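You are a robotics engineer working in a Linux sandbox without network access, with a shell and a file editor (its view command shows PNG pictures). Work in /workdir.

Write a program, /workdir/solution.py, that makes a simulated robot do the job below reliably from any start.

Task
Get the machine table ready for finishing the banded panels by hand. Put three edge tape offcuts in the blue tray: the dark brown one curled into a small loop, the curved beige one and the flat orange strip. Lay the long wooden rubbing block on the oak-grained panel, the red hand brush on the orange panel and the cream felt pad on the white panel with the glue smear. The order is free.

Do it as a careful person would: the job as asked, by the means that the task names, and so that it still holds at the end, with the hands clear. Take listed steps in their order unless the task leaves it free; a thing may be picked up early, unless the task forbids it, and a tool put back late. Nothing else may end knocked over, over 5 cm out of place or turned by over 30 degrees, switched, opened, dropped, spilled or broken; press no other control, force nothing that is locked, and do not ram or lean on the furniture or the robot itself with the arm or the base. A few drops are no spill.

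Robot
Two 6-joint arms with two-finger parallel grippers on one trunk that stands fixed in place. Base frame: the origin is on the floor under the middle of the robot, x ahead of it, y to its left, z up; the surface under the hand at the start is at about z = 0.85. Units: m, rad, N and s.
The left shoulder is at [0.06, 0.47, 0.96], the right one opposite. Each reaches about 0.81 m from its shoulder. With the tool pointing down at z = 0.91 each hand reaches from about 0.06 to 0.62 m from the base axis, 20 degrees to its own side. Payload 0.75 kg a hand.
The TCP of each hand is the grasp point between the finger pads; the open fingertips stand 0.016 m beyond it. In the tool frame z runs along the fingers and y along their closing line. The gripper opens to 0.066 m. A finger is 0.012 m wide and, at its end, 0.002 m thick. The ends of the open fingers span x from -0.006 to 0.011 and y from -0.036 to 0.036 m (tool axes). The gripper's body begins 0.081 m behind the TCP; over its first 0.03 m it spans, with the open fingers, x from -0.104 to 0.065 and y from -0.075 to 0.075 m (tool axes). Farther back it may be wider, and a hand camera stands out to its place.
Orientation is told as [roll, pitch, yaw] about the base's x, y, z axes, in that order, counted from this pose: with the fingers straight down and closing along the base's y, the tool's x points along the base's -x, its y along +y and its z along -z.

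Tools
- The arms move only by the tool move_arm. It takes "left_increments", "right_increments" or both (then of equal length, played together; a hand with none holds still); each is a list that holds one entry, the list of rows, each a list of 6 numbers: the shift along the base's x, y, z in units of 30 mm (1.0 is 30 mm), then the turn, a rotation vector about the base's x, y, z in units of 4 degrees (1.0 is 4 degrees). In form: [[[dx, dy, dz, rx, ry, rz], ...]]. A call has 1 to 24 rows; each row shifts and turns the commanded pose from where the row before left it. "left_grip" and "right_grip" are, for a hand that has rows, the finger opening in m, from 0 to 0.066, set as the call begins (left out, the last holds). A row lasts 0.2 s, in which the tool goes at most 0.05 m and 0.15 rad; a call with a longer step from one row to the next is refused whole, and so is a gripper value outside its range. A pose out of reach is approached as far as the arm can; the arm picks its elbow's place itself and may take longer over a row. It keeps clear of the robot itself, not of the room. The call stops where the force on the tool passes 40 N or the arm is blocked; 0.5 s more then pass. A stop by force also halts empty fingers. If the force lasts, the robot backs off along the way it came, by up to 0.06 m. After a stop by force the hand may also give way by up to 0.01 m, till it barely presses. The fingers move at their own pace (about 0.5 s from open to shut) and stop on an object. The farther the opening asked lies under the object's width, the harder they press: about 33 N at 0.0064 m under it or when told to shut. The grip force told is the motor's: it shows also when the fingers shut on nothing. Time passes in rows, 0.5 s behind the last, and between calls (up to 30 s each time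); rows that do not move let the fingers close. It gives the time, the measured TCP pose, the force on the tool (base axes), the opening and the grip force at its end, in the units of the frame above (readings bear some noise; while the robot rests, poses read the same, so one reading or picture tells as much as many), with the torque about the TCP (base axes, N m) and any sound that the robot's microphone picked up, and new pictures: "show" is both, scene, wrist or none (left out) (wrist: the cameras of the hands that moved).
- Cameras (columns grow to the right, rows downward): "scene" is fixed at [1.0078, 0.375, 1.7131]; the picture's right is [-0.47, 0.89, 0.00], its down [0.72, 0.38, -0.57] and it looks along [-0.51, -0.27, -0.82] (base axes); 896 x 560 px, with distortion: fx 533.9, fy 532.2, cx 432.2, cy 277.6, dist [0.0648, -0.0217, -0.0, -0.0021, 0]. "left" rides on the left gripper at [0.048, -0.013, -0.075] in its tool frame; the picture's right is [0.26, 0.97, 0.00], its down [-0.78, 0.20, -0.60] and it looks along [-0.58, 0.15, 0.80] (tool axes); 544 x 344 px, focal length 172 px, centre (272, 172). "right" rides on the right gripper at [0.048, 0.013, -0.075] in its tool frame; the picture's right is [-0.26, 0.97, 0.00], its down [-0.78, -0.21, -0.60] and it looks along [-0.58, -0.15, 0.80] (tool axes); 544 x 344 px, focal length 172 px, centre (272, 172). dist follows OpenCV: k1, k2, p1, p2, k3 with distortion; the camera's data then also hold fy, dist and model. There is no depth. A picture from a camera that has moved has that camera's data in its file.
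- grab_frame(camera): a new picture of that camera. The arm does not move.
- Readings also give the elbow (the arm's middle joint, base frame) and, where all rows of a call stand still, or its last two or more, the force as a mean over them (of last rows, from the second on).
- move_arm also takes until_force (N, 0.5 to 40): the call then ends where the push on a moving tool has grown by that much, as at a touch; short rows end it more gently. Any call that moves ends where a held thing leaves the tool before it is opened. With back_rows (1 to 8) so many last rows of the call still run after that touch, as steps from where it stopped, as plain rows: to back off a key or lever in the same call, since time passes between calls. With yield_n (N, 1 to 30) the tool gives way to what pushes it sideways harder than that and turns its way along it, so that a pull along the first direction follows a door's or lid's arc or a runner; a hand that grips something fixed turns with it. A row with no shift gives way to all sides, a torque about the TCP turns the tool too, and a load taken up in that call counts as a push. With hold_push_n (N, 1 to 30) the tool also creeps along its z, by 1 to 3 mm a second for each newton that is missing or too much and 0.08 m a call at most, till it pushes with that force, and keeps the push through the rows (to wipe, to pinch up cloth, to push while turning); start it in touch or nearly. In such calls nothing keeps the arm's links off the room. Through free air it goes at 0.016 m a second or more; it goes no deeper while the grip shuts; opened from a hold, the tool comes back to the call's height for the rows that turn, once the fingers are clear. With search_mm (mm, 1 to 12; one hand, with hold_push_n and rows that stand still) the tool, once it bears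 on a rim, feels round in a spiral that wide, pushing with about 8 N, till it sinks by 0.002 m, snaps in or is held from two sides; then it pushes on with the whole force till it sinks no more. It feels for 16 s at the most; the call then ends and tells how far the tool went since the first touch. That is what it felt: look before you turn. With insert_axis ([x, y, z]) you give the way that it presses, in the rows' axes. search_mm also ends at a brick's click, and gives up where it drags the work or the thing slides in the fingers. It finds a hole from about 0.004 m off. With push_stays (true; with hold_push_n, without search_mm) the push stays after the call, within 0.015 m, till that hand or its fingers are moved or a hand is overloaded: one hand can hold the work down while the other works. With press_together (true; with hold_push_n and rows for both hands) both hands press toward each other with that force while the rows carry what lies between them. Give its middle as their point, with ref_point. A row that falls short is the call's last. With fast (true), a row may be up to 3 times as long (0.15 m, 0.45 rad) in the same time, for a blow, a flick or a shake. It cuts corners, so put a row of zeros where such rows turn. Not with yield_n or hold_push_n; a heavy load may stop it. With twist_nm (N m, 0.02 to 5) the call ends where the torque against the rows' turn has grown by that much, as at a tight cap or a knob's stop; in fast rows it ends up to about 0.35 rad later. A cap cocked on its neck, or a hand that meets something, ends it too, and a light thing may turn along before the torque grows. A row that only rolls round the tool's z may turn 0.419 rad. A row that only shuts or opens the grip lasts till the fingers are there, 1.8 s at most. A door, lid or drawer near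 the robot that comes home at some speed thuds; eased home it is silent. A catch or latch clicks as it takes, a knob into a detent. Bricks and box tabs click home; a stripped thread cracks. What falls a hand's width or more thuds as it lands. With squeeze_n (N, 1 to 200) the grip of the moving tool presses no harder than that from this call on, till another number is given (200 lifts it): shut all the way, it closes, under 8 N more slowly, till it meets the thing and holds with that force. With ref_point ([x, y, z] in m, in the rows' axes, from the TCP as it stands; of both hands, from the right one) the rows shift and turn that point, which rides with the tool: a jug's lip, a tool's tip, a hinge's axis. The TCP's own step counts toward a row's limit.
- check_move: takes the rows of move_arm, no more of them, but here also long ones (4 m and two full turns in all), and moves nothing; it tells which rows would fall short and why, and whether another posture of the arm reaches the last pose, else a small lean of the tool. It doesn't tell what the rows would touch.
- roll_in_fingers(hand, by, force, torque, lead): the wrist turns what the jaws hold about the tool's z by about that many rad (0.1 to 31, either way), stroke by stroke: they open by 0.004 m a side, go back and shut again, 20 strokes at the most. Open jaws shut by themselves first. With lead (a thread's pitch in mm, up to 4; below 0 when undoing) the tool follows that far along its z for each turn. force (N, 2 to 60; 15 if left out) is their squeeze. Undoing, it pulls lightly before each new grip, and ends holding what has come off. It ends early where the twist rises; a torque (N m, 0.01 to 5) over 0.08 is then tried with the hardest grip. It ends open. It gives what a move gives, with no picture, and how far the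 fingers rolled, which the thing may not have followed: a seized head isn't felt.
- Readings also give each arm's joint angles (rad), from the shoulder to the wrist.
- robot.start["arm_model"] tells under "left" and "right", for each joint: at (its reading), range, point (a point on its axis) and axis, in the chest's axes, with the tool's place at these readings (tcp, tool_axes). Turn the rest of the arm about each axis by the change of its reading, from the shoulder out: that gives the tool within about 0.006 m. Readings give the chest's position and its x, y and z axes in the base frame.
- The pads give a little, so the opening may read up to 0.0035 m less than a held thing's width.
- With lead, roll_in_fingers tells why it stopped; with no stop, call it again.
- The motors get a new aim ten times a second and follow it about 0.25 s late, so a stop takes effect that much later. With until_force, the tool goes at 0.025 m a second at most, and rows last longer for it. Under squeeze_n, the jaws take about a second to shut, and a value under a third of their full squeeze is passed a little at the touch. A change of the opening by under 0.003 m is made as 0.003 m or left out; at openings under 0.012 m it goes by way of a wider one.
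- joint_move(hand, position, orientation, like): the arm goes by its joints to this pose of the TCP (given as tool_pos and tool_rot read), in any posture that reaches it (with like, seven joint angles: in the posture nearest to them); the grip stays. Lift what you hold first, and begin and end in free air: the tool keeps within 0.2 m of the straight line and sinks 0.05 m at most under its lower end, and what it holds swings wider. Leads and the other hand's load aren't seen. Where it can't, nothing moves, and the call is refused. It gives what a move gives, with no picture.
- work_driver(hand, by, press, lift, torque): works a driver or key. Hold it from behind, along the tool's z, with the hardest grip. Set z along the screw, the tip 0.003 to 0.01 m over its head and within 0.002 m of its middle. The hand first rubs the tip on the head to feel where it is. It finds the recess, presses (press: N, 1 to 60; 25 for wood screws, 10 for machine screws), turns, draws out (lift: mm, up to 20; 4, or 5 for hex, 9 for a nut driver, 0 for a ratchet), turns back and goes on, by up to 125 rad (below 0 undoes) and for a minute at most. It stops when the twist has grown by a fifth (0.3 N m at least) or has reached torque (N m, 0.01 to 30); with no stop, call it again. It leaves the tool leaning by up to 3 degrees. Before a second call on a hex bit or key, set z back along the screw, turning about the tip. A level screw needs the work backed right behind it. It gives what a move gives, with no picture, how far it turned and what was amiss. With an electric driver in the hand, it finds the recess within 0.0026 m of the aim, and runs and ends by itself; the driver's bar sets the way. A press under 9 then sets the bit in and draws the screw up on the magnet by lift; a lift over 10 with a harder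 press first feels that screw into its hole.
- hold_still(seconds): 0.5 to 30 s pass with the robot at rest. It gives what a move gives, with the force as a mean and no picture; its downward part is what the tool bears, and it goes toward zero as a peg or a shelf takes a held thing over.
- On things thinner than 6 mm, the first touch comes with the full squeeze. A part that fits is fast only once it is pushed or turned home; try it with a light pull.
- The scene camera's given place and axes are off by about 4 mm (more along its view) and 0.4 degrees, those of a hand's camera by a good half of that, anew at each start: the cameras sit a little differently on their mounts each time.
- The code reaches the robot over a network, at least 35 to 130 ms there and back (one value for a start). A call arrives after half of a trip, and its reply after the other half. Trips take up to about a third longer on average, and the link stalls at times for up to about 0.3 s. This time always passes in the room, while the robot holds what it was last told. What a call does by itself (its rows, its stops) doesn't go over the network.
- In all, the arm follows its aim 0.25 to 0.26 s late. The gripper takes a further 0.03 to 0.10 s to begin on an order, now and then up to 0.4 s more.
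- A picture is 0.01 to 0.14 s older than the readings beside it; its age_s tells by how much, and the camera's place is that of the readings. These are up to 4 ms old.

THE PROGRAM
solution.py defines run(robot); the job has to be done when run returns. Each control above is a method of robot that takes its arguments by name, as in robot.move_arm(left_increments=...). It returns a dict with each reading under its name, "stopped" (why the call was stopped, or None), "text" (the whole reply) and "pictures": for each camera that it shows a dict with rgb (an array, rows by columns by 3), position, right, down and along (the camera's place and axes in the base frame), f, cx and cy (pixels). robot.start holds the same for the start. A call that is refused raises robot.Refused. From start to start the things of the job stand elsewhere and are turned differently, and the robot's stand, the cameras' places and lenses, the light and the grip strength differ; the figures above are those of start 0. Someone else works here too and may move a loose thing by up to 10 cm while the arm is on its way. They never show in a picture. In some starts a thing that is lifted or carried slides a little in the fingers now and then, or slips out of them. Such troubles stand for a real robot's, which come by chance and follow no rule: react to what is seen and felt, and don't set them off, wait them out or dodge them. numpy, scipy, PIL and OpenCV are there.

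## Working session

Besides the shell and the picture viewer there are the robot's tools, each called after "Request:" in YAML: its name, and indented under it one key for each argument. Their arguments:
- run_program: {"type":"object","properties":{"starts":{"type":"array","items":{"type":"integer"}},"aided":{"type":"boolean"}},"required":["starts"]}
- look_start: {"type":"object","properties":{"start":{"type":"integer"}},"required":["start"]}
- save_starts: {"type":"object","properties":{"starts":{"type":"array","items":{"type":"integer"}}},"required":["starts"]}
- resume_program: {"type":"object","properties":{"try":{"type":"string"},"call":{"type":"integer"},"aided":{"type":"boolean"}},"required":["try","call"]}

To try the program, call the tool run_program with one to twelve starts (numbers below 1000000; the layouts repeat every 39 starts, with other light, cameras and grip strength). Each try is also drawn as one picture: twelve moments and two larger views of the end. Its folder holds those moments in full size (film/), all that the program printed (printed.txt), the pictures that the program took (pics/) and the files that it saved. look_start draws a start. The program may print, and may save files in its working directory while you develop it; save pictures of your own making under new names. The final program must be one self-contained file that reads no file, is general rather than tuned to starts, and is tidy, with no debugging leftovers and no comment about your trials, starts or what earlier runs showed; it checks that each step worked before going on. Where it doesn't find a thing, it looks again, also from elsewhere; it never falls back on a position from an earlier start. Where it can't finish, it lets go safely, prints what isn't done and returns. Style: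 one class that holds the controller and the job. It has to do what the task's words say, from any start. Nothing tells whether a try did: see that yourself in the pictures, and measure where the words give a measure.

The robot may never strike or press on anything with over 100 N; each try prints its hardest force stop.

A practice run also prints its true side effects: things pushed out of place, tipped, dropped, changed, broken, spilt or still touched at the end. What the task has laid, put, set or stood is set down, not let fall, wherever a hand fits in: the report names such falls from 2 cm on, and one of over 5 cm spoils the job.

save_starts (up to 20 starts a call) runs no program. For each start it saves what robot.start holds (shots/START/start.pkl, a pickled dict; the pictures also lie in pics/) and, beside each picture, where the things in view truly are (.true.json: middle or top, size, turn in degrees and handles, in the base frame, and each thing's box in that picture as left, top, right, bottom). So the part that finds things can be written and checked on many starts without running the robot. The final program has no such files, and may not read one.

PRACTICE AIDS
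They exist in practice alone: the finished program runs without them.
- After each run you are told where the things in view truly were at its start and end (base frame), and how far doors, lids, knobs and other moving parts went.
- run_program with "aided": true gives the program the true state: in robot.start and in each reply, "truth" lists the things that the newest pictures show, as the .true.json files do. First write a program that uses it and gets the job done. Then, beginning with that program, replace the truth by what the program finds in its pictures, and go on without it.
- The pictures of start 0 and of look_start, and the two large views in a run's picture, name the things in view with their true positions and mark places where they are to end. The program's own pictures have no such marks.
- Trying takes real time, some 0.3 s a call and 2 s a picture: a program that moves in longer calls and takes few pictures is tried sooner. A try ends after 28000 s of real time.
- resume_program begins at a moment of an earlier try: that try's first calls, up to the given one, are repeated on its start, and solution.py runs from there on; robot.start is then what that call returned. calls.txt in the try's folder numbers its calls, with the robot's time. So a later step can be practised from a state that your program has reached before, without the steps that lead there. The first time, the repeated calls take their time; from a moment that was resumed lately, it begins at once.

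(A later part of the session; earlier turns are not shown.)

```bash
cd /workdir; cat src/p3.py src/p4.py
```

```text
# ---------------------------------------------------------------- the arms

SHOULDERS = {'left': np.array([0.06, 0.47, 0.96]), 'right': np.array([0.06, -0.47, 0.96])}
UPPER_ARM, FOREARM, HAND = 0.3059, 0.2999, 0.1997
LONGEST_SPAN = 0.597  # shoulder to wrist; a straighter arm reads wild forces
STICTION = np.array([0.003, 0.014, 0.007, 0.0025, 0.004, 0.002])  # rad that each joint trails its aim
DOWN = np.diag([-1.0, 1.0, -1.0])
FINGERTIP = np.array([0.0033, 0.0, 0.016])


def joints_for(hand, frames):
    """Waist, shoulder, elbow, forearm roll, wrist bend and wrist roll, and the span from shoulder to wrist."""
    along, closing = frames[..., :3, 2], frames[..., :3, 1]
    x, y, z = np.moveaxis(frames[..., :3, 3] - HAND * along - SHOULDERS[hand], -1, 0)
    waist, radius = np.arctan2(y, x), np.hypot(x, y)
    span = np.hypot(radius, z)
    usable = np.clip(span, 0.05, LONGEST_SPAN)
    lean = np.arctan2(radius, z) - np.arccos((UPPER_ARM ** 2 + usable ** 2 - FOREARM ** 2) / (2 * UPPER_ARM * usable))
    bend = np.arccos((usable ** 2 - UPPER_ARM ** 2 - FOREARM ** 2) / (2 * UPPER_ARM * FOREARM))
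    level = np.sin(lean + bend)
    forearm = np.stack([level * np.cos(waist), level * np.sin(waist), np.cos(lean + bend)], axis=-1)
    elbow_axis = np.stack([-np.sin(waist), np.cos(waist), 0 * waist], axis=-1)
    wrist_axis = unit(np.cross(forearm, along))

    def angle(start, end, axis):
        return np.arctan2(np.sum(np.cross(start, end) * axis, axis=-1), np.sum(start * end, axis=-1))

    return np.stack([waist, lean, bend, angle(elbow_axis, wrist_axis, forearm), angle(forearm, along, wrist_axis),
                     angle(wrist_axis, closing, along)], axis=-1), span


def frame_for(hand, joints):
    frame = pose(position=SHOULDERS[hand])
    for angle, axis, length in zip(joints, (2, 1, 1, 2, 1, 2), (0, UPPER_ARM, FOREARM, 0, HAND, 0)):
        frame = frame @ pose(turn(angle * np.eye(3)[axis])) @ pose(position=length * UP)
    return frame


def posture_cost(hand, frames):
    """How awkward the tool poses, and those a little above them, are for the arm; infinite if out of reach."""
    joints, span = joints_for(hand, raised(frames, 0.04))
    elbow, forearm, wrist, roll = np.moveaxis(joints, -1, 0)[2:]
    limits = np.array([ramp(span, 0.52, 0.592), ramp(elbow, 2.3, 2.6), ramp(abs(forearm), 0.3, 1.5),
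                       ramp(wrist, 2.0, 2.13), ramp(wrist, 0.5, 0.25), ramp(abs(roll), 2.3, 2.9)])
    return np.where(limits.max(axis=0) < 1, 1.5 * (np.sum(limits ** 2, axis=0) + limits[0] ** 2), np.inf)


def tool_pose(x, y, z, yaw, tilt=0.0):
    """The tool with its fingertips at that point, closing across yaw and leaning toward it by tilt."""
    return flat(x, y, yaw, z + 0.008) @ pose(turn([0, -tilt, 0]) @ DOWN) @ pose(position=0.008 * UP - FINGERTIP)


def finger_points(opening):
    """Points on both fingers, in the tool's axes."""
    tip, root = FINGERS[1].solids[0][:4], FINGERS[1].solids[1][4:]
    tip, root = (np.vstack([ring, (ring + np.roll(ring, 1, axis=0))[1::2] / 2]) for ring in (tip, root))
    points = np.vstack([tip + share * (root - tip) for share in np.linspace(0, 1, 7)]) + (0, opening / 2, 0)
    return np.vstack([points, points * (1, -1, 1)])


PALM_POINTS = np.vstack([combinations(np.linspace(-0.104, 0.065, 8), np.linspace(-0.075, 0.075, 7), [-0.081]),
                         combinations([-0.021, 0.032], [-0.06, -0.03, 0, 0.03, 0.06], [-0.06]),
                         combinations([-0.1, 0, 0.1], [-0.075, 0, 0.075], [-0.13]),
                         combinations([-0.05, 0.05], [-0.05, 0.05], [-HAND])])


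def hand_points(opening):
    return np.vstack([finger_points(opening), PALM_POINTS])


# ---------------------------------------------------------------- free space

CELL = 0.003
GRID = combinations(np.arange(0.05, 0.95, CELL), np.arange(-0.75, 0.75, CELL)).reshape(300, 500, 2)


def cells(points):
    index = np.round((points[..., :2] - GRID[0, 0]) / CELL).astype(int)
    return np.clip(index[..., 0], 0, GRID.shape[0] - 1), np.clip(index[..., 1], 0, GRID.shape[1] - 1)


def height_map(things, clutter):
    heights = clutter.copy()
    for thing in things:
        for solid in thing.shape.solids:
            corners = apply(thing.pose, solid)
            mask = np.zeros(heights.shape, np.uint8)
            cv2.fillConvexPoly(mask, cv2.convexHull(np.int32(cells(corners)[::-1]).T.copy()), 1)
            heights = np.maximum(heights, mask * np.float32(corners[:, 2].max()))
    return heights


def distance_field(heights, floor):
    """A function that tells how far points are from whatever rises above the floor."""
    levels = np.arange(floor + 0.004, TABLE + 0.25, CELL)
    field = [np.full(heights.shape, 1.0, np.float32)]
    for level in levels:
        beside = cv2.distanceTransform(np.uint8(heights < level), cv2.DIST_L2, 5) * CELL - CELL / 2
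        field.append(np.minimum(beside, field[-1] + CELL))
    field = np.array(field[1:])
    return lambda points: field[(np.clip((points[..., 2] - levels[0]) / CELL, 0, len(levels) - 1).astype(int),) + cells(points)]


def crowding(distances, wanted):
    """The cost of the least of each row of distances being under the wanted one."""
    least = distances.min(axis=-1)
    return 3 * ramp(least, wanted, 0) ** 2 + 10 * np.mean(distances <= 0, axis=-1) ** 0.3


def clutter_heights(views, things, edge):
    """How high dark or gaudy things that are no part of the job may stand, as far as no view rules it out."""
    columns = at_height(GRID[::4, ::4], TABLE)
    points = columns + np.arange(0.0, 0.18, 0.01)[:, None, None, None] * UP
    filled, seen = np.ones(points.shape[:-1], bool), np.zeros(columns.shape[:-1], bool)
    for view in views:
        red, yellow, light = np.moveaxis(view.tint, -1, 0)
        odd = (light - 3 * np.maximum(red, 0) < -0.65) | (np.hypot(red, yellow) > 0.3)
        odd = np.uint8(odd & (cv2.dilate(silhouettes(view, things), np.ones((9, 9))) == 0))
        odd = cv2.morphologyEx(cv2.morphologyEx(odd, cv2.MORPH_OPEN, np.ones((3, 3))), cv2.MORPH_CLOSE, np.ones((25, 25)))
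        pixels = project(view, points)
        shown = sample(view.clear, pixels) > 0.99
        filled &= ~shown | (sample(odd, pixels) > 0)
        seen |= shown[0]
    filled[1:] = np.logical_and.accumulate(filled[1:], axis=0)
    tops = 0.01 * filled[1:].sum(axis=0) * (filled[0] & seen & (apply(np.linalg.inv(edge), columns)[..., 0] > 0.03))
    tops = cv2.morphologyEx(np.float32(tops), cv2.MORPH_OPEN, np.ones((2, 2)))
    return TABLE + cv2.resize(cv2.dilate(tops, np.ones((3, 3))), GRID.shape[1::-1], interpolation=cv2.INTER_NEAREST)


def find_edge(view):
    """The pose of the table's near edge: x points onto the table, y runs along the edge."""
    red, yellow, light = np.moveaxis(view.tint, -1, 0)
    bare = ramp(np.hypot(red, yellow), 0.06, 0.03) * ramp(light, -0.7, -0.2)
    xs, ys = np.arange(0.12, 0.4, 0.001), np.arange(-0.35, 0.35, 0.005)
    best = (-np.inf, None)
    for yaw in np.arange(-8, 8.1, 0.25) * DEG:
        points = apply(flat(0, 0, yaw, TABLE), at_height(combinations(xs, ys), 0))
        profile = sample(bare, project(view, points)).reshape(len(xs), len(ys)).mean(axis=1)
        rise = np.convolve(profile, [1, 1, 1, 1, 0, -1, -1, -1, -1], 'same') * ramp(xs, 0.0, 0.4) * (xs > xs[5])
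        if rise.max() > best[0]:
            best = (rise.max(), flat(0, 0, yaw, TABLE) @ flat(xs[rise.argmax()], 0, 0))
    return best[1]


# ---------------------------------------------------------------- choosing grips and places

OVERHANG = 0.022  # how far the flat strip is slid out over the table's edge


def grasps(thing, holds, tips, distance):
    """Ways to take the thing, cheapest first; a way's grasp is the tool's pose in the thing's axes."""
    form = thing.shape
    rows = [(hold, flip, tilt) for hold in holds for flip in (0, np.pi) for tilt in np.arange(-25, 51, 5) * DEG]
    local = np.array([tool_pose(x, y, tips, yaw + flip, tilt) for (x, y, yaw, _), flip, tilt in rows])
    costs = np.array([hold[3] + 1.5 * tilt ** 2 for hold, _, tilt in rows])
    palms = apply(local, PALM_POINTS)
    outside = (np.einsum('gnk,pfk->gnpf', palms, form.planes[..., :3]) + form.planes[..., 3]).max(axis=3).min(axis=2)
    costs += crowding(np.minimum(outside, palms[..., 2]), 0.02)
    frames = thing.pose @ local
    costs += 0.3 * (1 + frames[:, 0, 0])  # the camera should face the table
    tight = np.array([crowding(distance(apply(frames, hand_points(opening))), 0.012) + 0.3 * k
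                      for k, opening in enumerate(form.openings)])
    costs += tight.min(axis=0)
    ways = [SimpleNamespace(cost=cost, hand=hand, grasp=grasp, opening=form.openings[k]) for hand in SHOULDERS
            for cost, grasp, k in zip(costs + posture_cost(hand, frames), local, tight.argmin(axis=0))]
    return sorted((way for way in ways if np.isfinite(way.cost)), key=lambda way: way.cost)


def spots_on(support, thing, heights, shared):
    """Poses for the thing on the support, with their costs; if shared, it should keep to one side."""
    half, floor = support.shape.size[:2] / 2, SUPPORTS[support.name]
    x, y, yaw = combinations(np.linspace(-0.7, 0.7, 19), np.linspace(-0.7, 0.7, 15), np.arange(0, 360, 7.5) * DEG).T
    local = flat(x * half[0], y * half[1], yaw, floor)
    points = apply(local, thing.shape.underside)
    margins = (half - abs(points[..., :2])).min(axis=2)
    margin = margins[:, thing.shape.underside[:, 2] < 0.002].min(axis=1)
    costs = (0.5 if support.name == 'tray' else 3.0) * (x ** 2 + y ** 2)
    costs += 3 * ramp(margin, 0.012, -0.015) ** 2 + 3 * ramp(margins.min(axis=1), 0.005, -0.12)
    if shared:
        costs += 40 * (np.minimum(points[..., 1].max(axis=1), -points[..., 1].min(axis=1)) + 0.03)
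    inside = margin > (0.004 if support.name == 'tray' else -0.015)
    frames, distance = support.pose @ local[inside], distance_field(heights, TABLE + floor)
    costs = costs[inside] + crowding(distance(apply(frames, thing.shape.underside)), 0.007)
    return SimpleNamespace(base=support, poses=frames, costs=costs, distance=distance)


def spots_on_table(edge, goal, thing, heights):
    """Free poses on the table from which to take the thing anew, best in front of its goal."""
    x, y, yaw = combinations(np.arange(0.06, 0.3, 0.02), np.arange(-0.3, 0.4, 0.02), np.arange(0, 360, 15) * DEG).T
    local, distance = flat(x, y, yaw), distance_field(heights, TABLE)
    points, frames = apply(local, thing.shape.underside), edge.pose @ local
    costs = 12 + 15 * np.hypot(x - 0.1, frames[:, 1, 3] - goal.pose[1, 3]) + 5 * (points[..., 0].min(axis=1) < 0.01)
    costs += 2 * crowding(distance(apply(edge.pose, points)), 0.02)
    return SimpleNamespace(base=edge, poses=frames, costs=costs, distance=distance)


def spot_costs(hand, tools, opening, spots, start):
    """The cost of each spot, given the tool's pose there and where it comes from."""
    turning = abs(joints_for(hand, tools)[0][:, 5] - joints_for(hand, start)[0][5])
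    costs = spots.costs + posture_cost(hand, tools) + 0.15 * turning + 0.2 * (1 + tools[:, 0, 0])
    costs += np.linalg.norm(tools[:, :2, 3] - start[:2, 3], axis=1)
    order = np.argsort(costs)
    costs[order[300:]] = np.inf
    costs[order[:300]] += crowding(spots.distance(apply(tools[order[:300]], hand_points(opening))), 0.01)
    return costs


def plan_carry(thing, ways, choices):
    """The cheapest of the ways to take the thing, counting the best spot among the choices that it allows."""
    best = SimpleNamespace(cost=np.inf)
    for spots in choices:
        for way in ways:
            if way.cost + spots.costs.min() < best.cost:
                cost = way.cost + spot_costs(way.hand, spots.poses @ way.grasp, thing.shape.openings[-1], spots,
                                             thing.pose @ way.grasp).min()
                if cost < best.cost:
                    best = SimpleNamespace(cost=cost, way=way)
    return best


def plan_laying(held, tool, choices):
    """The best spot for a held thing: its base, and the thing's pose in the base's axes, pitched if need be."""
    best = SimpleNamespace(cost=np.inf)
    form, grasp = held.thing.shape, np.linalg.inv(held.grip)
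    for spots in choices:
        for pitch in np.array([0, 4, -4, 8, -8, 15, -15, 25, -25, 40, -40, 60, -60]) * DEG:
            pitched = pose(turn(pitch * grasp[:3, 1]))
            lowest = apply(pitched, np.vstack(form.solids))[:, 2].min()
            pitched = raised(pitched, -min(lowest, apply(pitched @ grasp, FINGERTIP[None])[0, 2]))
            cost = 250 * max(-lowest, 0) + 5 * crowding(apply(pitched @ grasp, PALM_POINTS)[:, 2], 0.012)
            if cost + spots.costs.min() < best.cost:
                costs = cost + spot_costs(held.hand, spots.poses @ pitched @ grasp, form.openings[-1], spots, tool)
                if costs.min() < best.cost:
                    local = np.linalg.inv(spots.base.pose) @ spots.poses[costs.argmin()] @ pitched
                    best = SimpleNamespace(cost=costs.min(), base=spots.base, local=local)
    return best


def plan_slide(strip, edge, heights):
    """A way to take the strip by its trailing half, and the poses to slide it through till it overhangs the edge."""
    distance = distance_field(heights, TABLE)
    best = SimpleNamespace(cost=np.inf)
    exits = np.arange(-0.4, 0.4, 0.015)
    for way in grasps(strip, holds_along([-0.016, 0.016], cost=0), 0.0, distance)[:40]:
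        if way.cost > best.cost:
            break
        ends = edge.pose @ flat(0.035 - OVERHANG, exits, 0 if way.grasp[0, 3] > 0 else np.pi)
        points = np.vstack([strip.shape.underside, apply(way.grasp, hand_points(0.03)[::2])])
        spin = between(strip.pose, ends[0])[5]
        rolls = joints_for(way.hand, ends @ way.grasp)[0][:, 5] - joints_for(way.hand, strip.pose @ way.grasp)[0][5]
        costs = way.cost + posture_cost(way.hand, ends @ way.grasp) + 0.5 * abs(spin) + 9 * (abs(rolls + spin) > np.pi)
        costs += 3 * np.linalg.norm(ends[:, :2, 3] - strip.pose[:2, 3], axis=1)
        costs += crowding(distance(apply(ends, points)), 0.04)
        for k in np.argsort(costs)[:8]:
            for share, aside in combinations([0.25, 0.5, 0.75], [0, -0.03, 0.03, -0.07, 0.07]):
                x, y = strip.pose[:2, 3] + share * (ends[k, :2, 3] - strip.pose[:2, 3]) + (0, aside)
                via = flat(x, y, yaw_of(ends[k]), TABLE)
                path = np.array(line(strip.pose, via, 0.01, 0.15) + line(via, ends[k], 0.01))
                gaps = distance(apply(path, points))
                cost = costs[k] + 5 * abs(aside) + 0.5 * crowding(gaps, 0.02).sum()
                if cost < best.cost:
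                    best = SimpleNamespace(cost=cost, way=way, stops=[via, ends[k]])
    return best
```

```bash
cd /workdir; cat src/p5.py
```

```text
# ---------------------------------------------------------------- the job

STILL = [0.0] * 6
ROW_UNITS = np.repeat([0.03, 4 * DEG], 3)
PARKING = {'left': tool_pose(0.3, 0.4, 1.06, -35 * DEG, 30 * DEG), 'right': tool_pose(0.3, -0.4, 1.06, 35 * DEG, 30 * DEG)}
VIEWPOINTS = [(0.42, -0.2), (0.42, 0.15), (0.27, 0.05), (0.27, -0.2), (0.3, 0.35), (0.55, -0.3), (0.55, 0.3)]
WIDE_OPEN = 0.066
MOST_TRIES = 6


class Job:
    """The controller for both arms, and the job that it does with them.

    A step that does not work out raises RuntimeError; the job then looks round and plans anew.
    """

    def __init__(self, robot):
        self.robot, self.reply = robot, robot.start
        self.error = {hand: np.zeros(6) for hand in SHOULDERS}  # from the tool's read pose to its seen one
        self.lead = {hand: np.zeros(6) for hand in SHOULDERS}  # how far the aim runs ahead of each joint
        self.mounts, self.table_tints = {}, {}
        self.scene_camera = self.edge = self.held = None
        self.clutter = np.full(GRID.shape[:2], TABLE, np.float32)
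        self.things, self.laid = {}, set()
        self.seen = dict.fromkeys(SHAPES, 0.0)  # each thing's best merit since the last look round
        self.tries = dict.fromkeys(GOALS, 0)

    # ------------------------------------------------------------ moving

    def reading(self, hand):
        rotation = Rotation.from_euler('xyz', self.reply[hand + '_tool_rot']).as_matrix() @ DOWN
        return pose(rotation, self.reply[hand + '_tool_pos'])

    def tool(self, hand):
        return nudged(self.reading(hand), self.error[hand])

    def width(self, hand):
        return self.reply[hand + '_width']

    def carried_points(self, hand, opening=None):
        """Points on the hand and under its load, in the tool's axes."""
        load = [apply(self.held.grip, self.held.thing.shape.underside)] if self.held and self.held.hand == hand else []
        return np.vstack([hand_points(opening or self.width(hand))] + load)

    def command(self, hand, rows, grip=None, **options):
        """Send rows of steps, in m and rad, and keep track of what the hand holds."""
        if grip is not None:
            options[hand + '_grip'] = float(min(grip, WIDE_OPEN))
        for first in range(0, len(rows), 24):
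            options[hand + '_increments'] = [(np.array(rows[first:first + 24]) / ROW_UNITS).tolist()]
            try:
                self.reply = self.robot.move_arm(**options)
            except self.robot.Refused as refusal:
                raise RuntimeError(f'a move was refused: {refusal}') from refusal
            if self.held:
                self.held.thing.pose = self.tool(self.held.hand) @ self.held.grip
            if self.reply['stopped']:
                self.lead[hand] = np.zeros(6)
                if self.held and 'left the tool' in self.reply['stopped']:
                    self.forget_load()
                raise RuntimeError(self.reply['stopped'])

    def follow(self, hand, frames, **options):
        """Take the tool through the poses, each joint's aim leading it by its stiction."""
        joints = joints_for(hand, self.reading(hand))[0]
        aim, rows = frame_for(hand, joints + self.lead[hand]), []
        for frame in frames:
            change = (joints_for(hand, nudged(frame, -self.error[hand]))[0] - joints + np.pi) % (2 * np.pi) - np.pi
            joints = joints + change
            self.lead[hand] = np.clip(self.lead[hand] + 8 * change, -STICTION, STICTION)
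            for ahead in line(aim, frame_for(hand, joints + self.lead[hand]), 0.045, 0.14):
                rows.append(between(aim, ahead))
                aim = ahead
        self.command(hand, rows, **options)

    def settle(self, hand, target, rounds=4, shift=0.002):
        """Go straight to the target and correct what is missing, but do not lean on what is touched."""
        for _ in range(rounds):
            self.follow(hand, line(self.tool(hand), target, 0.012, 0.06))
            if near_to(self.tool(hand), target, shift, 0.02) or self.reply[hand + '_contact_force'][2] > 14:
                break

    def rise(self, hand, height):
        self.settle(hand, raised(self.tool(hand), height), 2, 0.006)

    def travel(self, hand, target, opening=None):
        """Go over everything in the way to above the target: a load as low as is safe, an empty hand well clear."""
        start = self.tool(hand)
        first, last = (joints_for(hand, nudged(frame, -self.error[hand]))[0] for frame in (start, target))
        count = int(max(abs(last - first) * [24, 16, 10, 9, 9, 9])) + 2
        frames = np.array([nudged(frame_for(hand, joints), self.error[hand]) for joints in np.linspace(first, last, count)])
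        cloud = apply(frames, self.carried_points(hand, opening))
        lowest = cloud[..., 2].min(axis=1)
        heights = cv2.dilate(height_map(self.resting(), self.clutter), np.ones((17, 17)))
        level = (lowest + (heights[cells(cloud)] - cloud[..., 2]).max(axis=1)).max() + 0.022
        if not self.held:
            level = max(level + 0.01, TABLE + 0.11)
        frames = raised(frames, np.maximum(level - lowest, 0))
        self.follow(hand, line(start, frames[0]) + list(frames[1:]), grip=opening)
        self.settle(hand, frames[-1], 1)

    def park(self, hand):
        if not near_to(self.tool(hand), PARKING[hand], 0.04, 0.2):
            self.travel(hand, PARKING[hand], WIDE_OPEN)

    def make_way_for(self, hand):
        self.park('left' if hand == 'right' else 'right')

    # ------------------------------------------------------------ seeing

    def resting(self, but=None):
        return [thing for thing in self.things.values()
                if thing.name != but and not (self.held and thing is self.held.thing)]

    def fingers(self, hand, tool):
        return [body(f'finger {side}', FINGERS[side], tool @ pose(position=(0, side * self.width(hand) / 2, 0)))
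                for side in FINGERS]

    def fit(self, view, camera_play):
        """Fit the camera and the resting things to the view, and look nearby for those that have moved."""
        things = self.resting()
        for second_round in (False, True):
            before = [thing.pose for thing in things]
            sharp = [np.linalg.norm(thing.pose[:3, 3] - view.pose[:3, 3]) < 0.003 * view.focal[0] for thing in things]
            for thing, is_sharp in zip(things, sharp):
                thing.play = is_sharp * (level_play(0.002, 0.012) if thing.name in SUPPORTS else level_play(0.005, 0.08))
            refine(view, things, [], camera_play, (14, 10, 6, 4, 3, 3))
            moved = False
            for thing, frame, is_sharp in zip(things, before, sharp):
                if thing.match < 0.4:
                    thing.pose = frame
                if thing.match < 0.55 and thing.share > 0.3 and is_sharp and not second_round:
                    moved |= self.find(thing.name, view, thing.match + 0.15, thing.pose)
            if not moved:
                break
        for thing in things:
            self.seen[thing.name] = max(self.seen[thing.name], merit_of(thing))

    def find(self, name, view, least=0.0, near=None, thorough=False):
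        """Search the view for a fit of the thing with at least that merit. What lies on a support goes along with it."""
        found = search(view, name, self.resting(but=name), near, thorough)
        if not found or merit_of(found) < least:
            return False
        thing = self.things.setdefault(name, found)
        if found.shape.period == np.pi and found.pose[:3, 0] @ thing.pose[:3, 0] < 0:
            found.pose = found.pose @ flat(0, 0, np.pi)
        for other in self.resting(but=name):
            if GOALS.get(other.name) == name and self.is_done(other.name):
                other.pose = found.pose @ np.linalg.inv(thing.pose) @ other.pose
        vars(thing).update(vars(found))
        self.seen[name] = merit_of(found)
        return True

    def overview(self):
        """Bring the things and the table's edge up to date with the fixed camera."""
        picture = self.robot.grab_frame(camera='scene')['pictures']['scene']
        if self.scene_camera is None:
            view = make_view(picture, camera_pose(picture))
            for name in list(SUPPORTS) + ['brush', 'block']:
                self.find(name, view)
            for thing in self.resting():
                thing.play = level_play(0.03, 0.05)
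            refine(view, self.resting(), [], (0.008, 0.01))
            self.scene_camera = view.pose
        view = make_view(picture, self.scene_camera, self.things.values())
        self.fit(view, (0.0, 0.0))
        self.edge = body('edge', None, find_edge(view))
        return view

    def look(self, hand, **options):
        """See with the hand's camera where the hand, the things round it and its load are."""
        self.command(hand, [STILL], show='wrist', **options)
        picture, reading, first = self.reply['pictures'][hand], self.reading(hand), hand not in self.mounts
        if first:
            view = make_view(picture, camera_pose(picture))
            refine(view, self.fingers(hand, reading), [], (0.002, 0.001), (8, 5, 3, 3))
            self.mounts[hand] = np.linalg.inv(reading) @ view.pose
        view = make_view(picture, self.tool(hand) @ self.mounts[hand], self.things.values(), self.table_tints.get(hand))
        self.table_tints[hand] = view.table
        unhidden = view.clear * (1 - cv2.dilate(silhouettes(view, self.fingers(hand, self.tool(hand))), np.ones((5, 5))))
        load = [self.held.thing] if self.held else []
        view.clear = unhidden * (1 - cv2.dilate(silhouettes(view, load), np.ones((15, 15))))
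        aim_camera(view, self.resting(), (8 if first else 5) * DEG)
        self.fit(view, (0.015, 0.03) if first else (0.005, 0.03))
        self.error[hand] = between(reading, view.pose @ np.linalg.inv(self.mounts[hand]))
        view.clear = unhidden
        if self.held:
            self.see_load(view)
        return view

    def see_load(self, view):
        """See how the held thing sits in the fingers: it can slide and swing between them."""
        thing, tool = self.held.thing, self.tool(self.held.hand)
        thing.pose, thing.play = tool @ self.held.grip, np.zeros((6, 6))
        refine(view, [thing], [], spans=(3,))
        unmoved = thing.match
        spins = tool[:3, :3] * (0.04, 0.15, 0.04)
        thing.play = np.block([[tool[:3, :3] * (0.006, 0.001, 0.005), np.cross(spins.T, thing.pose[:3, 3] - tool[:3, 3]).T],
                               [np.zeros((3, 3)), spins]])
        refine(view, [thing], [], spans=(12, 9, 6, 4, 3, 3))
        if thing.match > max(0.5, unmoved + 0.12):
            self.held.grip = np.linalg.inv(tool) @ thing.pose
        thing.pose, thing.match = tool @ self.held.grip, max(thing.match, unmoved)

    def survey(self):
        """Park both hands and find all things, looking from more places while any are in doubt."""
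        first = not self.mounts
        self.seen = dict.fromkeys(SHAPES, 0.0)
        for hand in SHOULDERS:
            self.park(hand)
        views = [self.overview()]
        if first:
            self.find_doubtful(views)
        views += [self.look(hand) for hand in SHOULDERS]
        if first:
            self.align_to_hands(views)
        self.find_doubtful(views[1:] if first else views)
        self.clutter = clutter_heights(views, self.resting(), self.edge.pose)
        self.find_doubtful(views, thorough=True)
        for thing in self.resting():
            if thing.name in self.doubtful():
                self.find_doubtful([self.look_from_above(*thing.pose[:2, 3])], thorough=True)
        for x, y in VIEWPOINTS:
            if any(self.seen[name] < 0.55 and name not in self.laid for name in self.doubtful()):
                self.find_doubtful([self.look_from_above(x, y)], thorough=True)

    def doubtful(self):
        return [name for name, merit in self.seen.items() if merit < (0.35 if name in self.laid else 0.72)]

    def find_doubtful(self, views, thorough=False):
        for name in SHAPES:
            for view in views:
                if name in self.doubtful():
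                    near = self.things[name].pose if name in self.laid else None
                    self.find(name, view, self.seen[name] + 0.05, near, thorough)

    def look_from_above(self, x, y):
        hand = 'left' if y > 0 else 'right'
        away = np.array([x, y]) - SHOULDERS[hand][:2]
        x, y = SHOULDERS[hand][:2] + unit(away) * np.clip(np.linalg.norm(away) + 0.01, 0.3, 0.66)
        self.make_way_for(hand)
        self.travel(hand, tool_pose(x, y, TABLE + 0.14, np.arctan2(away[1], away[0]),
                                    35 * DEG * ramp(np.linalg.norm(away), 0.4, 0.66)), WIDE_OPEN)
        return self.look(hand)

    def align_to_hands(self, views):
        """Shift all that was seen so that it agrees with the hands' readings, which are truer than the fixed camera."""
        shift = -np.mean(list(self.error.values()), axis=0) * (1, 1, 0, 0, 0, 0)
        for item in self.resting() + views + [self.edge]:
            item.pose = nudged(item.pose, shift)
        self.scene_camera = views[0].pose
        self.error = {hand: error + shift for hand, error in self.error.items()}

    # ------------------------------------------------------------ handling

    def choices(self, thing):
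        """The spots on the thing's goal and, for when those are out of reach, on the table."""
        goal, heights = self.things[GOALS[thing.name]], height_map(self.resting(but=thing.name), self.clutter)
        shared = thing.name in ('curve', 'loop') and not self.laid & {'curve', 'loop'}
        return [spots_on(goal, thing, heights, shared), spots_on_table(self.edge, goal, thing, heights)]

    def plan(self, thing):
        """How to take the thing. The flat strip can only be taken where it overhangs, so it is first slid there."""
        heights, holds = height_map(self.resting(but=thing.name), self.clutter), thing.shape.holds
        if thing.name == 'strip':
            holds = holds[apply(np.linalg.inv(self.edge.pose) @ thing.pose, at_height(holds[:, :2], 0))[:, 0] < -0.008]
            if not len(holds):
                return plan_slide(thing, self.edge, heights)
        ways = grasps(thing, holds, thing.shape.tips, distance_field(heights, thing.pose[2, 3]))
        return plan_carry(thing, ways, self.choices(thing))

    def reach_for(self, thing, way, short=0.0):
        """Bring the open fingers round the thing, correcting by sight on the way down."""
        hand, planned = way.hand, thing.pose
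        self.make_way_for(hand)
        self.travel(hand, planned @ way.grasp, way.opening)
        above = thing.shape.size[2] + 0.016 - (way.grasp @ np.r_[FINGERTIP, 1])[2]
        for height in (above, above, short):
            self.look(hand)
            if thing.match < 0.4 or thing.share < 0.15:
                raise RuntimeError(f'the {thing.name} is not where it was seen')
            if not near_to(planned, thing.pose, 0.012, 0.2):
                raise RuntimeError(f'the {thing.name} has moved')
            if near_to(self.tool(hand), raised(thing.pose @ way.grasp, above), 0.004, 0.04):
                height = short
            self.settle(hand, raised(thing.pose @ way.grasp, height))
            if height == short:
                break
        if (abs(between(self.tool(hand), raised(thing.pose @ way.grasp, short))[:3]) > (0.01, 0.01, 0.007)).any():
            raise RuntimeError(f'the fingers did not get round the {thing.name}')

    def close_on(self, thing, way, opening, **options):
        """Shut the fingers, which brings the thing to the middle between them."""
        self.command(way.hand, [STILL] * 4, grip=opening, **options)
        width, force = self.width(way.hand), self.reply[way.hand + '_finger_force']
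        if (width < opening + 0.0006 and force < 0.8) if opening else width < thing.shape.width - 0.004:
            raise RuntimeError(f'the fingers shut beside the {thing.name}')
        missed = np.linalg.inv(self.tool(way.hand)) @ thing.pose @ way.grasp
        grip = pose(position=missed[:3, 3] * (1, 0, 1)) @ np.linalg.inv(way.grasp)
        self.held = SimpleNamespace(hand=way.hand, thing=thing, grip=grip)
        self.laid.discard(thing.name)

    def forget_load(self):
        """The thing has left the fingers and should lie level below where it was."""
        thing, self.held = self.held.thing, None
        x, y = thing.pose[:2, 3]
        thing.pose = flat(x, y, yaw_of(thing.pose), floor_height(self.resting(), thing.pose[None, :3, 3])[0])

    def release(self):
        hand, form = self.held.hand, self.held.thing.shape
        self.forget_load()
        self.command(hand, [STILL] * 3, grip=max(self.width(hand), form.width) + 0.012)
        self.rise(hand, form.size[2] + 0.045)

    def put_down_here(self):
        """Lower the held thing on to whatever is under it, and let go."""
        hand = self.held.hand
        points = apply(self.tool(hand), self.carried_points(hand))
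        gap = (points[:, 2] - height_map(self.resting(), self.clutter)[cells(points)]).min()
        self.settle(hand, raised(self.tool(hand), -max(gap, 0)))
        self.release()

    def pick(self, thing, way):
        self.reach_for(thing, way)
        self.close_on(thing, way, thing.shape.shut)
        self.rise(way.hand, 0.03)
        self.look(way.hand)
        if thing.match < 0.4 and self.width(way.hand) < 0.001:
            self.release()
            raise RuntimeError(f'the {thing.name} is not in the fingers')

    def lay(self):
        """Carry the held thing to its goal and set it down there."""
        hand, thing, grip = self.held.hand, self.held.thing, self.held.grip
        spot = plan_laying(self.held, self.tool(hand), self.choices(thing))
        if not np.isfinite(spot.cost):
            self.put_down_here()
            raise RuntimeError(f'there is no place within reach for the {thing.name}')
        base, planned = spot.base, spot.base.pose
        self.travel(hand, planned @ spot.local @ np.linalg.inv(grip))
        for height in (0.016, 0.002 if base.name == 'tray' else -0.001):
            self.look(hand)
            if (base.share > 0.15 and base.match < 0.4) or not near_to(planned, base.pose, 0.012, 0.1):
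                raise RuntimeError(f'the {base.name} has moved')
            if not near_to(grip, self.held.grip, 0.012, 0.2):
                raise RuntimeError(f'the {thing.name} has shifted in the fingers')
            target = base.pose @ spot.local @ np.linalg.inv(self.held.grip)
            lowest = apply(target, self.carried_points(hand))[:, 2].min()
            target = raised(target, TABLE + SUPPORTS.get(base.name, 0) + height - lowest)
            self.settle(hand, target)
        if not near_to(self.tool(hand), target, 0.012, 0.15):
            raise RuntimeError(f'the {thing.name} did not get down to its place')
        self.laid.add(thing.name)
        self.release()
        self.look(hand)
        if thing.match < 0.3:
            raise RuntimeError(f'the {thing.name} is not seen where it was laid')

    def slide(self, strip, plan):
        """Guide the strip between the fingertips, which stay on the table, until it overhangs the edge."""
        hand, gently = plan.way.hand, {'hold_push_n': 5}
        self.reach_for(strip, plan.way, short=0.002)
        self.command(hand, [STILL] * 4, **gently)
        self.close_on(strip, plan.way, 0.0205, **gently)
        via, end = plan.stops
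        try:
            for stop in [via, nudged(end, np.r_[0.025 * self.edge.pose[:3, 0], 0, 0, 0])] + 4 * [end]:
                step = between(strip.pose, stop) * (1, 1, 0, 0, 0, 1)
                if abs(step[0]) < 0.003 and abs(step[1]) < 0.01 and abs(step[5]) < 0.15:
                    continue
                frames = [self.tool(hand)] + [frame @ np.linalg.inv(self.held.grip)
                                              for frame in line(strip.pose, nudged(strip.pose, step), 0.01)]
                self.command(hand, [between(*pair) for pair in zip(frames, frames[1:])], **gently)
                self.look(hand, **gently)
                if strip.match < 0.45:
                    raise RuntimeError('the strip did not come along')
        finally:
            self.lead[hand] = np.zeros(6)
            if self.held:
                self.release()
        self.look(hand)

    # ------------------------------------------------------------ the whole job

    def is_done(self, name):
        if name not in self.things or GOALS[name] not in self.things or (name not in self.laid and name != 'strip'):
            return False
        thing, goal = self.things[name], self.things[GOALS[name]]
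        foot = apply(thing.pose, thing.shape.underside[thing.shape.underside[:, 2] < 0.002])
        return inset(goal, foot).min() > (-0.004 if goal.name == 'tray' else -0.025)

    def open_steps(self):
        return [name for name, goal in GOALS.items() if min(self.seen[name], self.seen[goal]) > 0.4
                and not self.is_done(name) and self.tries[name] < MOST_TRIES]

    def next_step(self):
        """The first thing that is easy to get at, else the easiest; one that has failed often waits its turn."""
        self.overview()
        options = []
        for name in self.open_steps():
            plan = self.plan(self.things[name])
            options.append((plan.cost + 3 * max(self.tries[name] - 2, 0), name, plan))
            if options[-1][0] < 8:
                break
        return min(options, key=lambda option: option[0], default=(0, None, None))[1:]

    def work(self):
        """Do one step: lay what is held, or else slide or take the next thing."""
        if self.held:
            name = self.held.thing.name
            self.tries[name] += 0.5
            self.lay() if self.tries[name] < MOST_TRIES + 2 else self.put_down_here()
            return
        name, plan = self.next_step()
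        if name:
            self.tries[name] += 0.5
            if not np.isfinite(plan.cost):
                raise RuntimeError(f'the {name} is out of reach')
            if hasattr(plan, 'stops'):
                self.slide(self.things[name], plan)
            else:
                self.pick(self.things[name], plan.way)

    def recover(self):
        """Get clear after a step that failed, and see how things stand."""
        if self.held:
            self.rise(self.held.hand, 0.01)
            self.overview()
            self.look(self.held.hand)
            return
        self.lift_hands()
        self.survey()

    def lift_hands(self):
        for hand in SHOULDERS:
            if self.tool(hand)[2, 3] < TABLE + 0.11:
                self.command(hand, [STILL] * 3, grip=self.width(hand) + 0.016)
                self.rise(hand, TABLE + 0.13 - self.tool(hand)[2, 3])

    def run(self):
        step = self.survey
        for _ in range(120):
            try:
                step()
            except RuntimeError as trouble:
                print(f'Trying again: {trouble}.')
                step = self.recover
                continue
            if self.held or self.open_steps():
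                step = self.work
            elif step == self.work:
                step = self.survey
            else:
                break
        self.finish()

    def finish(self):
        """Leave the hands empty and clear, and tell what is not done."""
        try:
            if self.held:
                self.put_down_here()
            self.lift_hands()
            for hand in SHOULDERS:
                self.park(hand)
        except RuntimeError as trouble:
            print(f'The hands could not be parked: {trouble}.')
        for name, goal in GOALS.items():
            if not self.is_done(name):
                print(f'Not done: the {name} has not been laid {"in" if goal == "tray" else "on"} the {goal}.')
            elif self.seen[name] < 0.35:
                print(f'Not confirmed: the {name} was laid, but is not seen at the end.')
        if all(self.is_done(name) and self.seen[name] >= 0.35 for name in GOALS):
            print('Done: all six things are seen in their places.')


def run(robot):
    Job(robot).run()
```

```bash
cd /workdir; cat src/debug.py; ls dev; cat dev/rp.py dev/v3.py dev/tj.py dev/tr.py dev/m1.py; ls; ls runs 2>/dev/null | tail
```

```text
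# ---------------------------------------------------------------- development logging (not in the final program)
import pickle, sys, time, copy
sys.path.insert(0, '/workdir/dev')
import truth as _truth
from PIL import Image
_REN = dict(orange='orange panel', oak='oak panel', white='white panel', arc='curve')
_moves = []
_log = open('log.txt', 'w')
def _p(*a): print(*a, file=_log, flush=True)
def _f(v, k=1000, d=1): return '[' + ' '.join(f'{x * k:.{d}f}' for x in v) + ']'
def _e(e): return _f(e[:3]) + _f(e[3:], 1 / DEG)
def _draw(view, things, name):
    im = np.clip(view.rgb, 0, 255).astype(np.uint8).copy()
    for t in things:
        rim = contour(view, t, list(things), 0.004)
        for u in project(view, rim.points): cv2.circle(im, tuple(np.round(u * 8).astype(int)), 5, (0, 255, 0), -1, cv2.LINE_AA, 3)
    Image.fromarray(im).save(name, quality=88)

class Logged(Job):
    n = 0
    calls = 0
    def report(self, tag, view, truth=None, extra=()):
        o = ''
        T = {_REN.get(k, k): v for k, v in _truth.norm(truth).items()} if truth else {}
        for t in self.things.values():
            if t.share > .12:
                o += f' {t.name[:3]}:{t.match:.2f}/{t.share:.1f}'.replace('0.', '.')
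                if t.name in T and t.name != 'curve':
                    d = np.hypot(*(np.array(T[t.name]['centre'][:2]) - (t.pose @ np.r_[0, 0, t.shape.size[2] / 2, 1])[:2])) * 1000
                    if d > 8: o += f'<{d:.0f}>'
        _p(f'  #{self.n} c{self.calls} {tag}{o}')
        _draw(view, list(self.things.values()) + list(extra), f'fit{self.n:03d}.jpg'); self.n += 1
    def command(self, hand, rows, grip=None, **options):
        self.calls += (len(rows) + 23) // 24
        before = self.reading(hand)
        try: super().command(hand, rows, grip, **options)
        finally:
            F = self.reply[hand + '_contact_force']
            _moves.append(dict(c=self.calls, hand=hand, rows=np.array(rows), before=before, after=self.reading(hand), lead=self.lead[hand].copy(), F=F, goal=self.goal, error=self.error[hand].copy(),
                               options={k: v for k, v in options.items() if 'incr' not in k}, held=self.held and self.held.thing.name, w=self.width(hand), stopped=self.reply['stopped'], q=self.reply.get(hand + '_joint angles'), t=self.reply['clock']))
            self.goal = None
            if np.linalg.norm(F) > 30: _p('    force', F, 'c', self.calls, f'span {joints_for(hand, self.reading(hand))[1]:.3f}')
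    goal = None
    def follow(self, hand, frames, **o):
        self.goal = nudged(frames[-1], -self.error[hand]); super().follow(hand, frames, **o)
    def overview(self):
        self.calls += 1
        v = super().overview(); self.report(f'scene edge {self.edge.pose[0, 3]:.4f} {yaw_of(self.edge.pose) / DEG:.1f}', v); return v
    def look(self, hand, **o):
        state = copy.deepcopy({k: v for k, v in vars(self).items() if k not in ('robot', 'reply', 'clutter', 'things', 'held')})
        state['things'] = {n: (SHAPES[n].index(t.shape) if len(SHAPES[n]) == 1 else [s is t.shape for s in SHAPES[n]].index(True), t.pose) for n, t in self.things.items()}
        state['held'] = self.held and (self.held.hand, self.held.thing.name, self.held.grip)
        g = self.held and self.held.grip; e = self.error[hand].copy()
        try: v = super().look(hand, **o)
        finally:
            if self.reply.get('pictures'): pickle.dump((hand, state, self.reply), open(f'look{self.n:03d}.pkl', 'wb'))
        tag = f'{hand[0]} t{self.reply["clock"]:.0f} z{self.tool(hand)[2, 3]:.3f} err{_e(self.error[hand])} d{np.linalg.norm((self.error[hand] - e)[:3]) * 1000:.1f}'
        if self.held:
            a, b = np.linalg.inv(g), np.linalg.inv(self.held.grip); tag += f' dgrip{_e(between(a, b))} w{self.width(hand)}'
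        self.report(tag, v, self.reply.get('truth'))
        if self.held and self.reply.get('truth'):
            T = {_REN.get(k, k): v for k, v in _truth.norm(self.reply['truth']).items()}.get(self.held.thing.name)
            t = self.held.thing; z = apply(t.pose, np.vstack(t.shape.solids))[:, 2]
            if T: _p(f'      load true tilt {T["tilt"]} z {T["foot_top_z"]} | mine tilt {np.arccos(min(t.pose[2, 2], 1)) / DEG:.0f} z {z.min():.3f} {z.max():.3f}')
        return v
    def settle(self, hand, target, rounds=4, shift=0.002):
        c = self.calls; super().settle(hand, target, rounds, shift)
        if rounds > 2: _p(f'    settle x{self.calls - c} miss{_e(between(target, self.tool(hand)))} F{self.reply[hand + "_contact_force"]}')
    def find(self, name, view, least=0.0, near=None, thorough=False):
        old = self.things[name].pose if name in self.things else None
        r = super().find(name, view, least, near, thorough)
        if old is not None or not r: _p('    find', name, 'near' if near is not None else '', 'thorough' if thorough else '', r, (_e(between(old, self.things[name].pose)) + f' {merit_of(self.things[name]):.2f}') if r else '')
        return r
    def plan(self, thing):
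        p = super().plan(thing)
        if np.isfinite(p.cost):
            g = p.way.grasp; _p(f'PLAN {thing.name} c{self.calls} cost {p.cost:.1f} ({p.way.cost:.1f}) {p.way.hand} at {_f(g[:2, 3])} tilt {np.arctan2(-g[2, 0], -g[2, 2]) / DEG:.0f} open {p.way.opening}', [(_f(s[:2, 3]), round(yaw_of(s) / DEG)) for s in getattr(p, 'stops', [])] or '')
        else: _p('PLAN', thing.name, 'none')
        return p
    def lay(self):
        _p('LAY', self.held.thing.name, 'c', self.calls); super().lay()
    def close_on(self, thing, way, opening, **o):
        try: super().close_on(thing, way, opening, **o)
        finally: _p('    closed', self.width(way.hand), self.reply[way.hand + '_finger_force'])
    def recover(self):
        _p('RECOVER c', self.calls, self.reply['stopped'], getattr(self, 'last', '')); super().recover()
    def work(self):
        try: super().work()
        except RuntimeError as e: self.last = str(e)[:80]; raise
    def survey(self):
        _p('SURVEY'); super().survey()
        Image.fromarray(np.uint8(np.clip((height_map(self.resting(), self.clutter) - TABLE) / .18, 0, 1) ** .6 * 255)).save(f'map{self.n:03d}.png')


def run(robot):
    t0, c0 = time.time(), time.process_time()
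    try: Logged(robot).run()
    finally: pickle.dump(_moves, open('moves.pkl', 'wb')); _p('real time', round(time.time() - t0), 'cpu', round(time.process_time() - c0))
__pycache__
base.py
clus.py
colstat.py
exp.py
find.py
fitshape.py
job.py
kin.py
m1.py
m2.py
rp.py
shapes.py
sheet.py
t1.py
t10.py
t11.py
t2.py
t3.py
t4.py
t5.py
t6.py
t7.py
t8.py
t9.py
tj.py
tr.py
truth.py
u1.py
u2.py
u3.py
u4.py
u5.py
v1.py
v2.py
v3.py
v4.py
vis.py
"""offline replay of saved looks"""
from tj import *
import copy, glob
class Fake:
    class Refused(Exception): pass
    def __init__(s,rep): s.start=rep
    def move_arm(s,**k): return s.start
def load(run,k):
    d=rundir(run)
    return pickle.load(open(f'{d}/look{k:03d}.pkl','rb'))
def looks(run): return sorted(int(p[-7:-4]) for p in glob.glob(rundir(run)+'/look*.pkl'))
def job_at(run,k):
    h,s,rep=load(run,k)
    j=Job(Fake(rep)); s=dict(s); th=s.pop('things'); held=s.pop('held')
    for a,v in s.items():
        if hasattr(j,a) and (getattr(j,a) is None or type(getattr(j,a))==type(v)): setattr(j,a,v)
    j.things={n:body(n,SHAPES[n][i],p) for n,(i,p) in th.items()}
    if held: j.held=SimpleNamespace(hand=held[0],thing=j.things[held[1]],grip=held[2]); j.held.thing.pose=j.tool(h)@held[2]
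    return j,h,rep
def replay(run,k):
    j,h,rep=job_at(run,k); v=j.look(h); return j,h,v,rep
def summary(j): return ' '.join(f'{t.name[:3]}:{t.match:.2f}/{t.share:.1f}' for t in j.things.values() if t.share>.12).replace('0.','.')
from rp import *
from sheet import sheet
import sys
run=sys.argv[1]; ks=[int(a) for a in sys.argv[2:]]
ims=[]
for k in ks:
    j,h,rep=job_at(run,k); g=j.held and j.held.grip; v=j.look(h)
    print(k,h,summary(j), (between(np.linalg.inv(g),np.linalg.inv(j.held.grip))*np.repeat([1000,1/DEG],3)).round(1) if j.held else '')
    ims.append(draw(v,list(j.things.values())))
sheet(ims,'/workdir/view/a.png',3,labels=ks)
from job import *
import truth as _t, pickle
from PIL import Image
np.set_printoptions(precision=4,suppress=True,linewidth=200)
REN=dict(orange='orange panel',oak='oak panel',white='white panel',arc='curve')
def things_from(T,shift=0.0005,spin=.005):
    out={}
    for n,t in T.items():
        n=REN.get(n,n)
        if n not in SHAPES: continue
        p=flat(*t['centre'][:2],np.radians(t['yaw']),t['foot_top_z'][0])
        if n=='curve': p=p@flat(-.0047,.017,.215,0)@flat(0,-.0122,0,0)
        out[n]=body(n,SHAPES[n][0],p); out[n].play=level_play(shift,spin)
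    return out
def true_things(i,**k): return things_from(_t.truth(i),**k)
start=_t.start
def err(a,b):
    e=between(a.pose,b.pose); P=a.shape.period; return np.hypot(*e[:2])*1000,abs((e[5]+P/2)%P-P/2)/DEG
def draw(view,things,blockers=(),scale=1,extra=()):
    im=cv2.resize(np.clip(view.rgb,0,255).astype(np.uint8),None,fx=scale,fy=scale,interpolation=cv2.INTER_CUBIC)
    for t in things:
        rim=contour(view,t,list(things)+list(blockers),0.004)
        for u in project(view,rim.points): cv2.circle(im,tuple(np.round((u+.5)*scale*8-4).astype(int)),5,(0,255,0),-1,cv2.LINE_AA,3)
    for P in extra:
        for u in project(view,np.atleast_2d(P)): cv2.circle(im,tuple(np.round((u+.5)*scale*8-4).astype(int)),10,(255,0,255),-1,cv2.LINE_AA,3)
    return Image.fromarray(im)
import glob
def rundir(run):
    a,_,b=str(run).partition(':'); return glob.glob(f'/workdir/runs/{int(a):03d}_start{b or "*"}')[0]
"""true movements of things between looks"""
from rp import *
import sys, truth
run=sys.argv[1]; last={}
for k in looks(run):
    h,s,rep=load(run,k); T=truth.norm(rep.get('truth') or [])
    held=s['held'][1] if s['held'] else None
    for n,t in T.items():
        if n=='others': continue
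        c=np.array(t['centre']); name=REN.get(n,n)
        if n in last and name!=held:
            d=np.linalg.norm(c-last[n][0]); dy=(t.get('yaw',0)-last[n][1]+90)%180-90
            if (d>.0025 or abs(dy)>2) and not last[n][3]: print(f'#{last[n][2]}->#{k} {n} moved {np.round((c-last[n][0])*1000)} yaw {dy:.0f} tilt {t.get("tilt")} (held {held})')
        last[n]=(c,t.get('yaw',0),k,name==held)
from tj import *
import sys,glob
M=pickle.load(open(rundir(sys.argv[1])+'/moves.pkl','rb'))
np.set_printoptions(precision=1,suppress=True,linewidth=220)
for m in M:
    if int(sys.argv[2])<=m['c']<=int(sys.argv[3]):
        h=m['hand']; qa=joints_for(h,m['after'])[0]; qb=joints_for(h,m['before'])[0]
        if m['goal'] is None: print(m['c'],'raw',len(m['rows']),m['options'],'moved',(qa-qb)*1000,m['F'],m['w']); continue
        qg=joints_for(h,m['goal'])[0]
        print(m['c'],h[0],len(m['rows']),'want',(qg-qb)*1000,'miss',(qa-qg)*1000,'lead',m['lead']*1000,'xyz',between(m['goal'],m['after'])[:3]*1000,m['F'])
dev
pics
runs
shots
solution.py
src
start0
view
009_start23
010_start23
011_start14
011_start36
011_start5
012_start0
013_start0
014_start1
014_start27
014_start5
```

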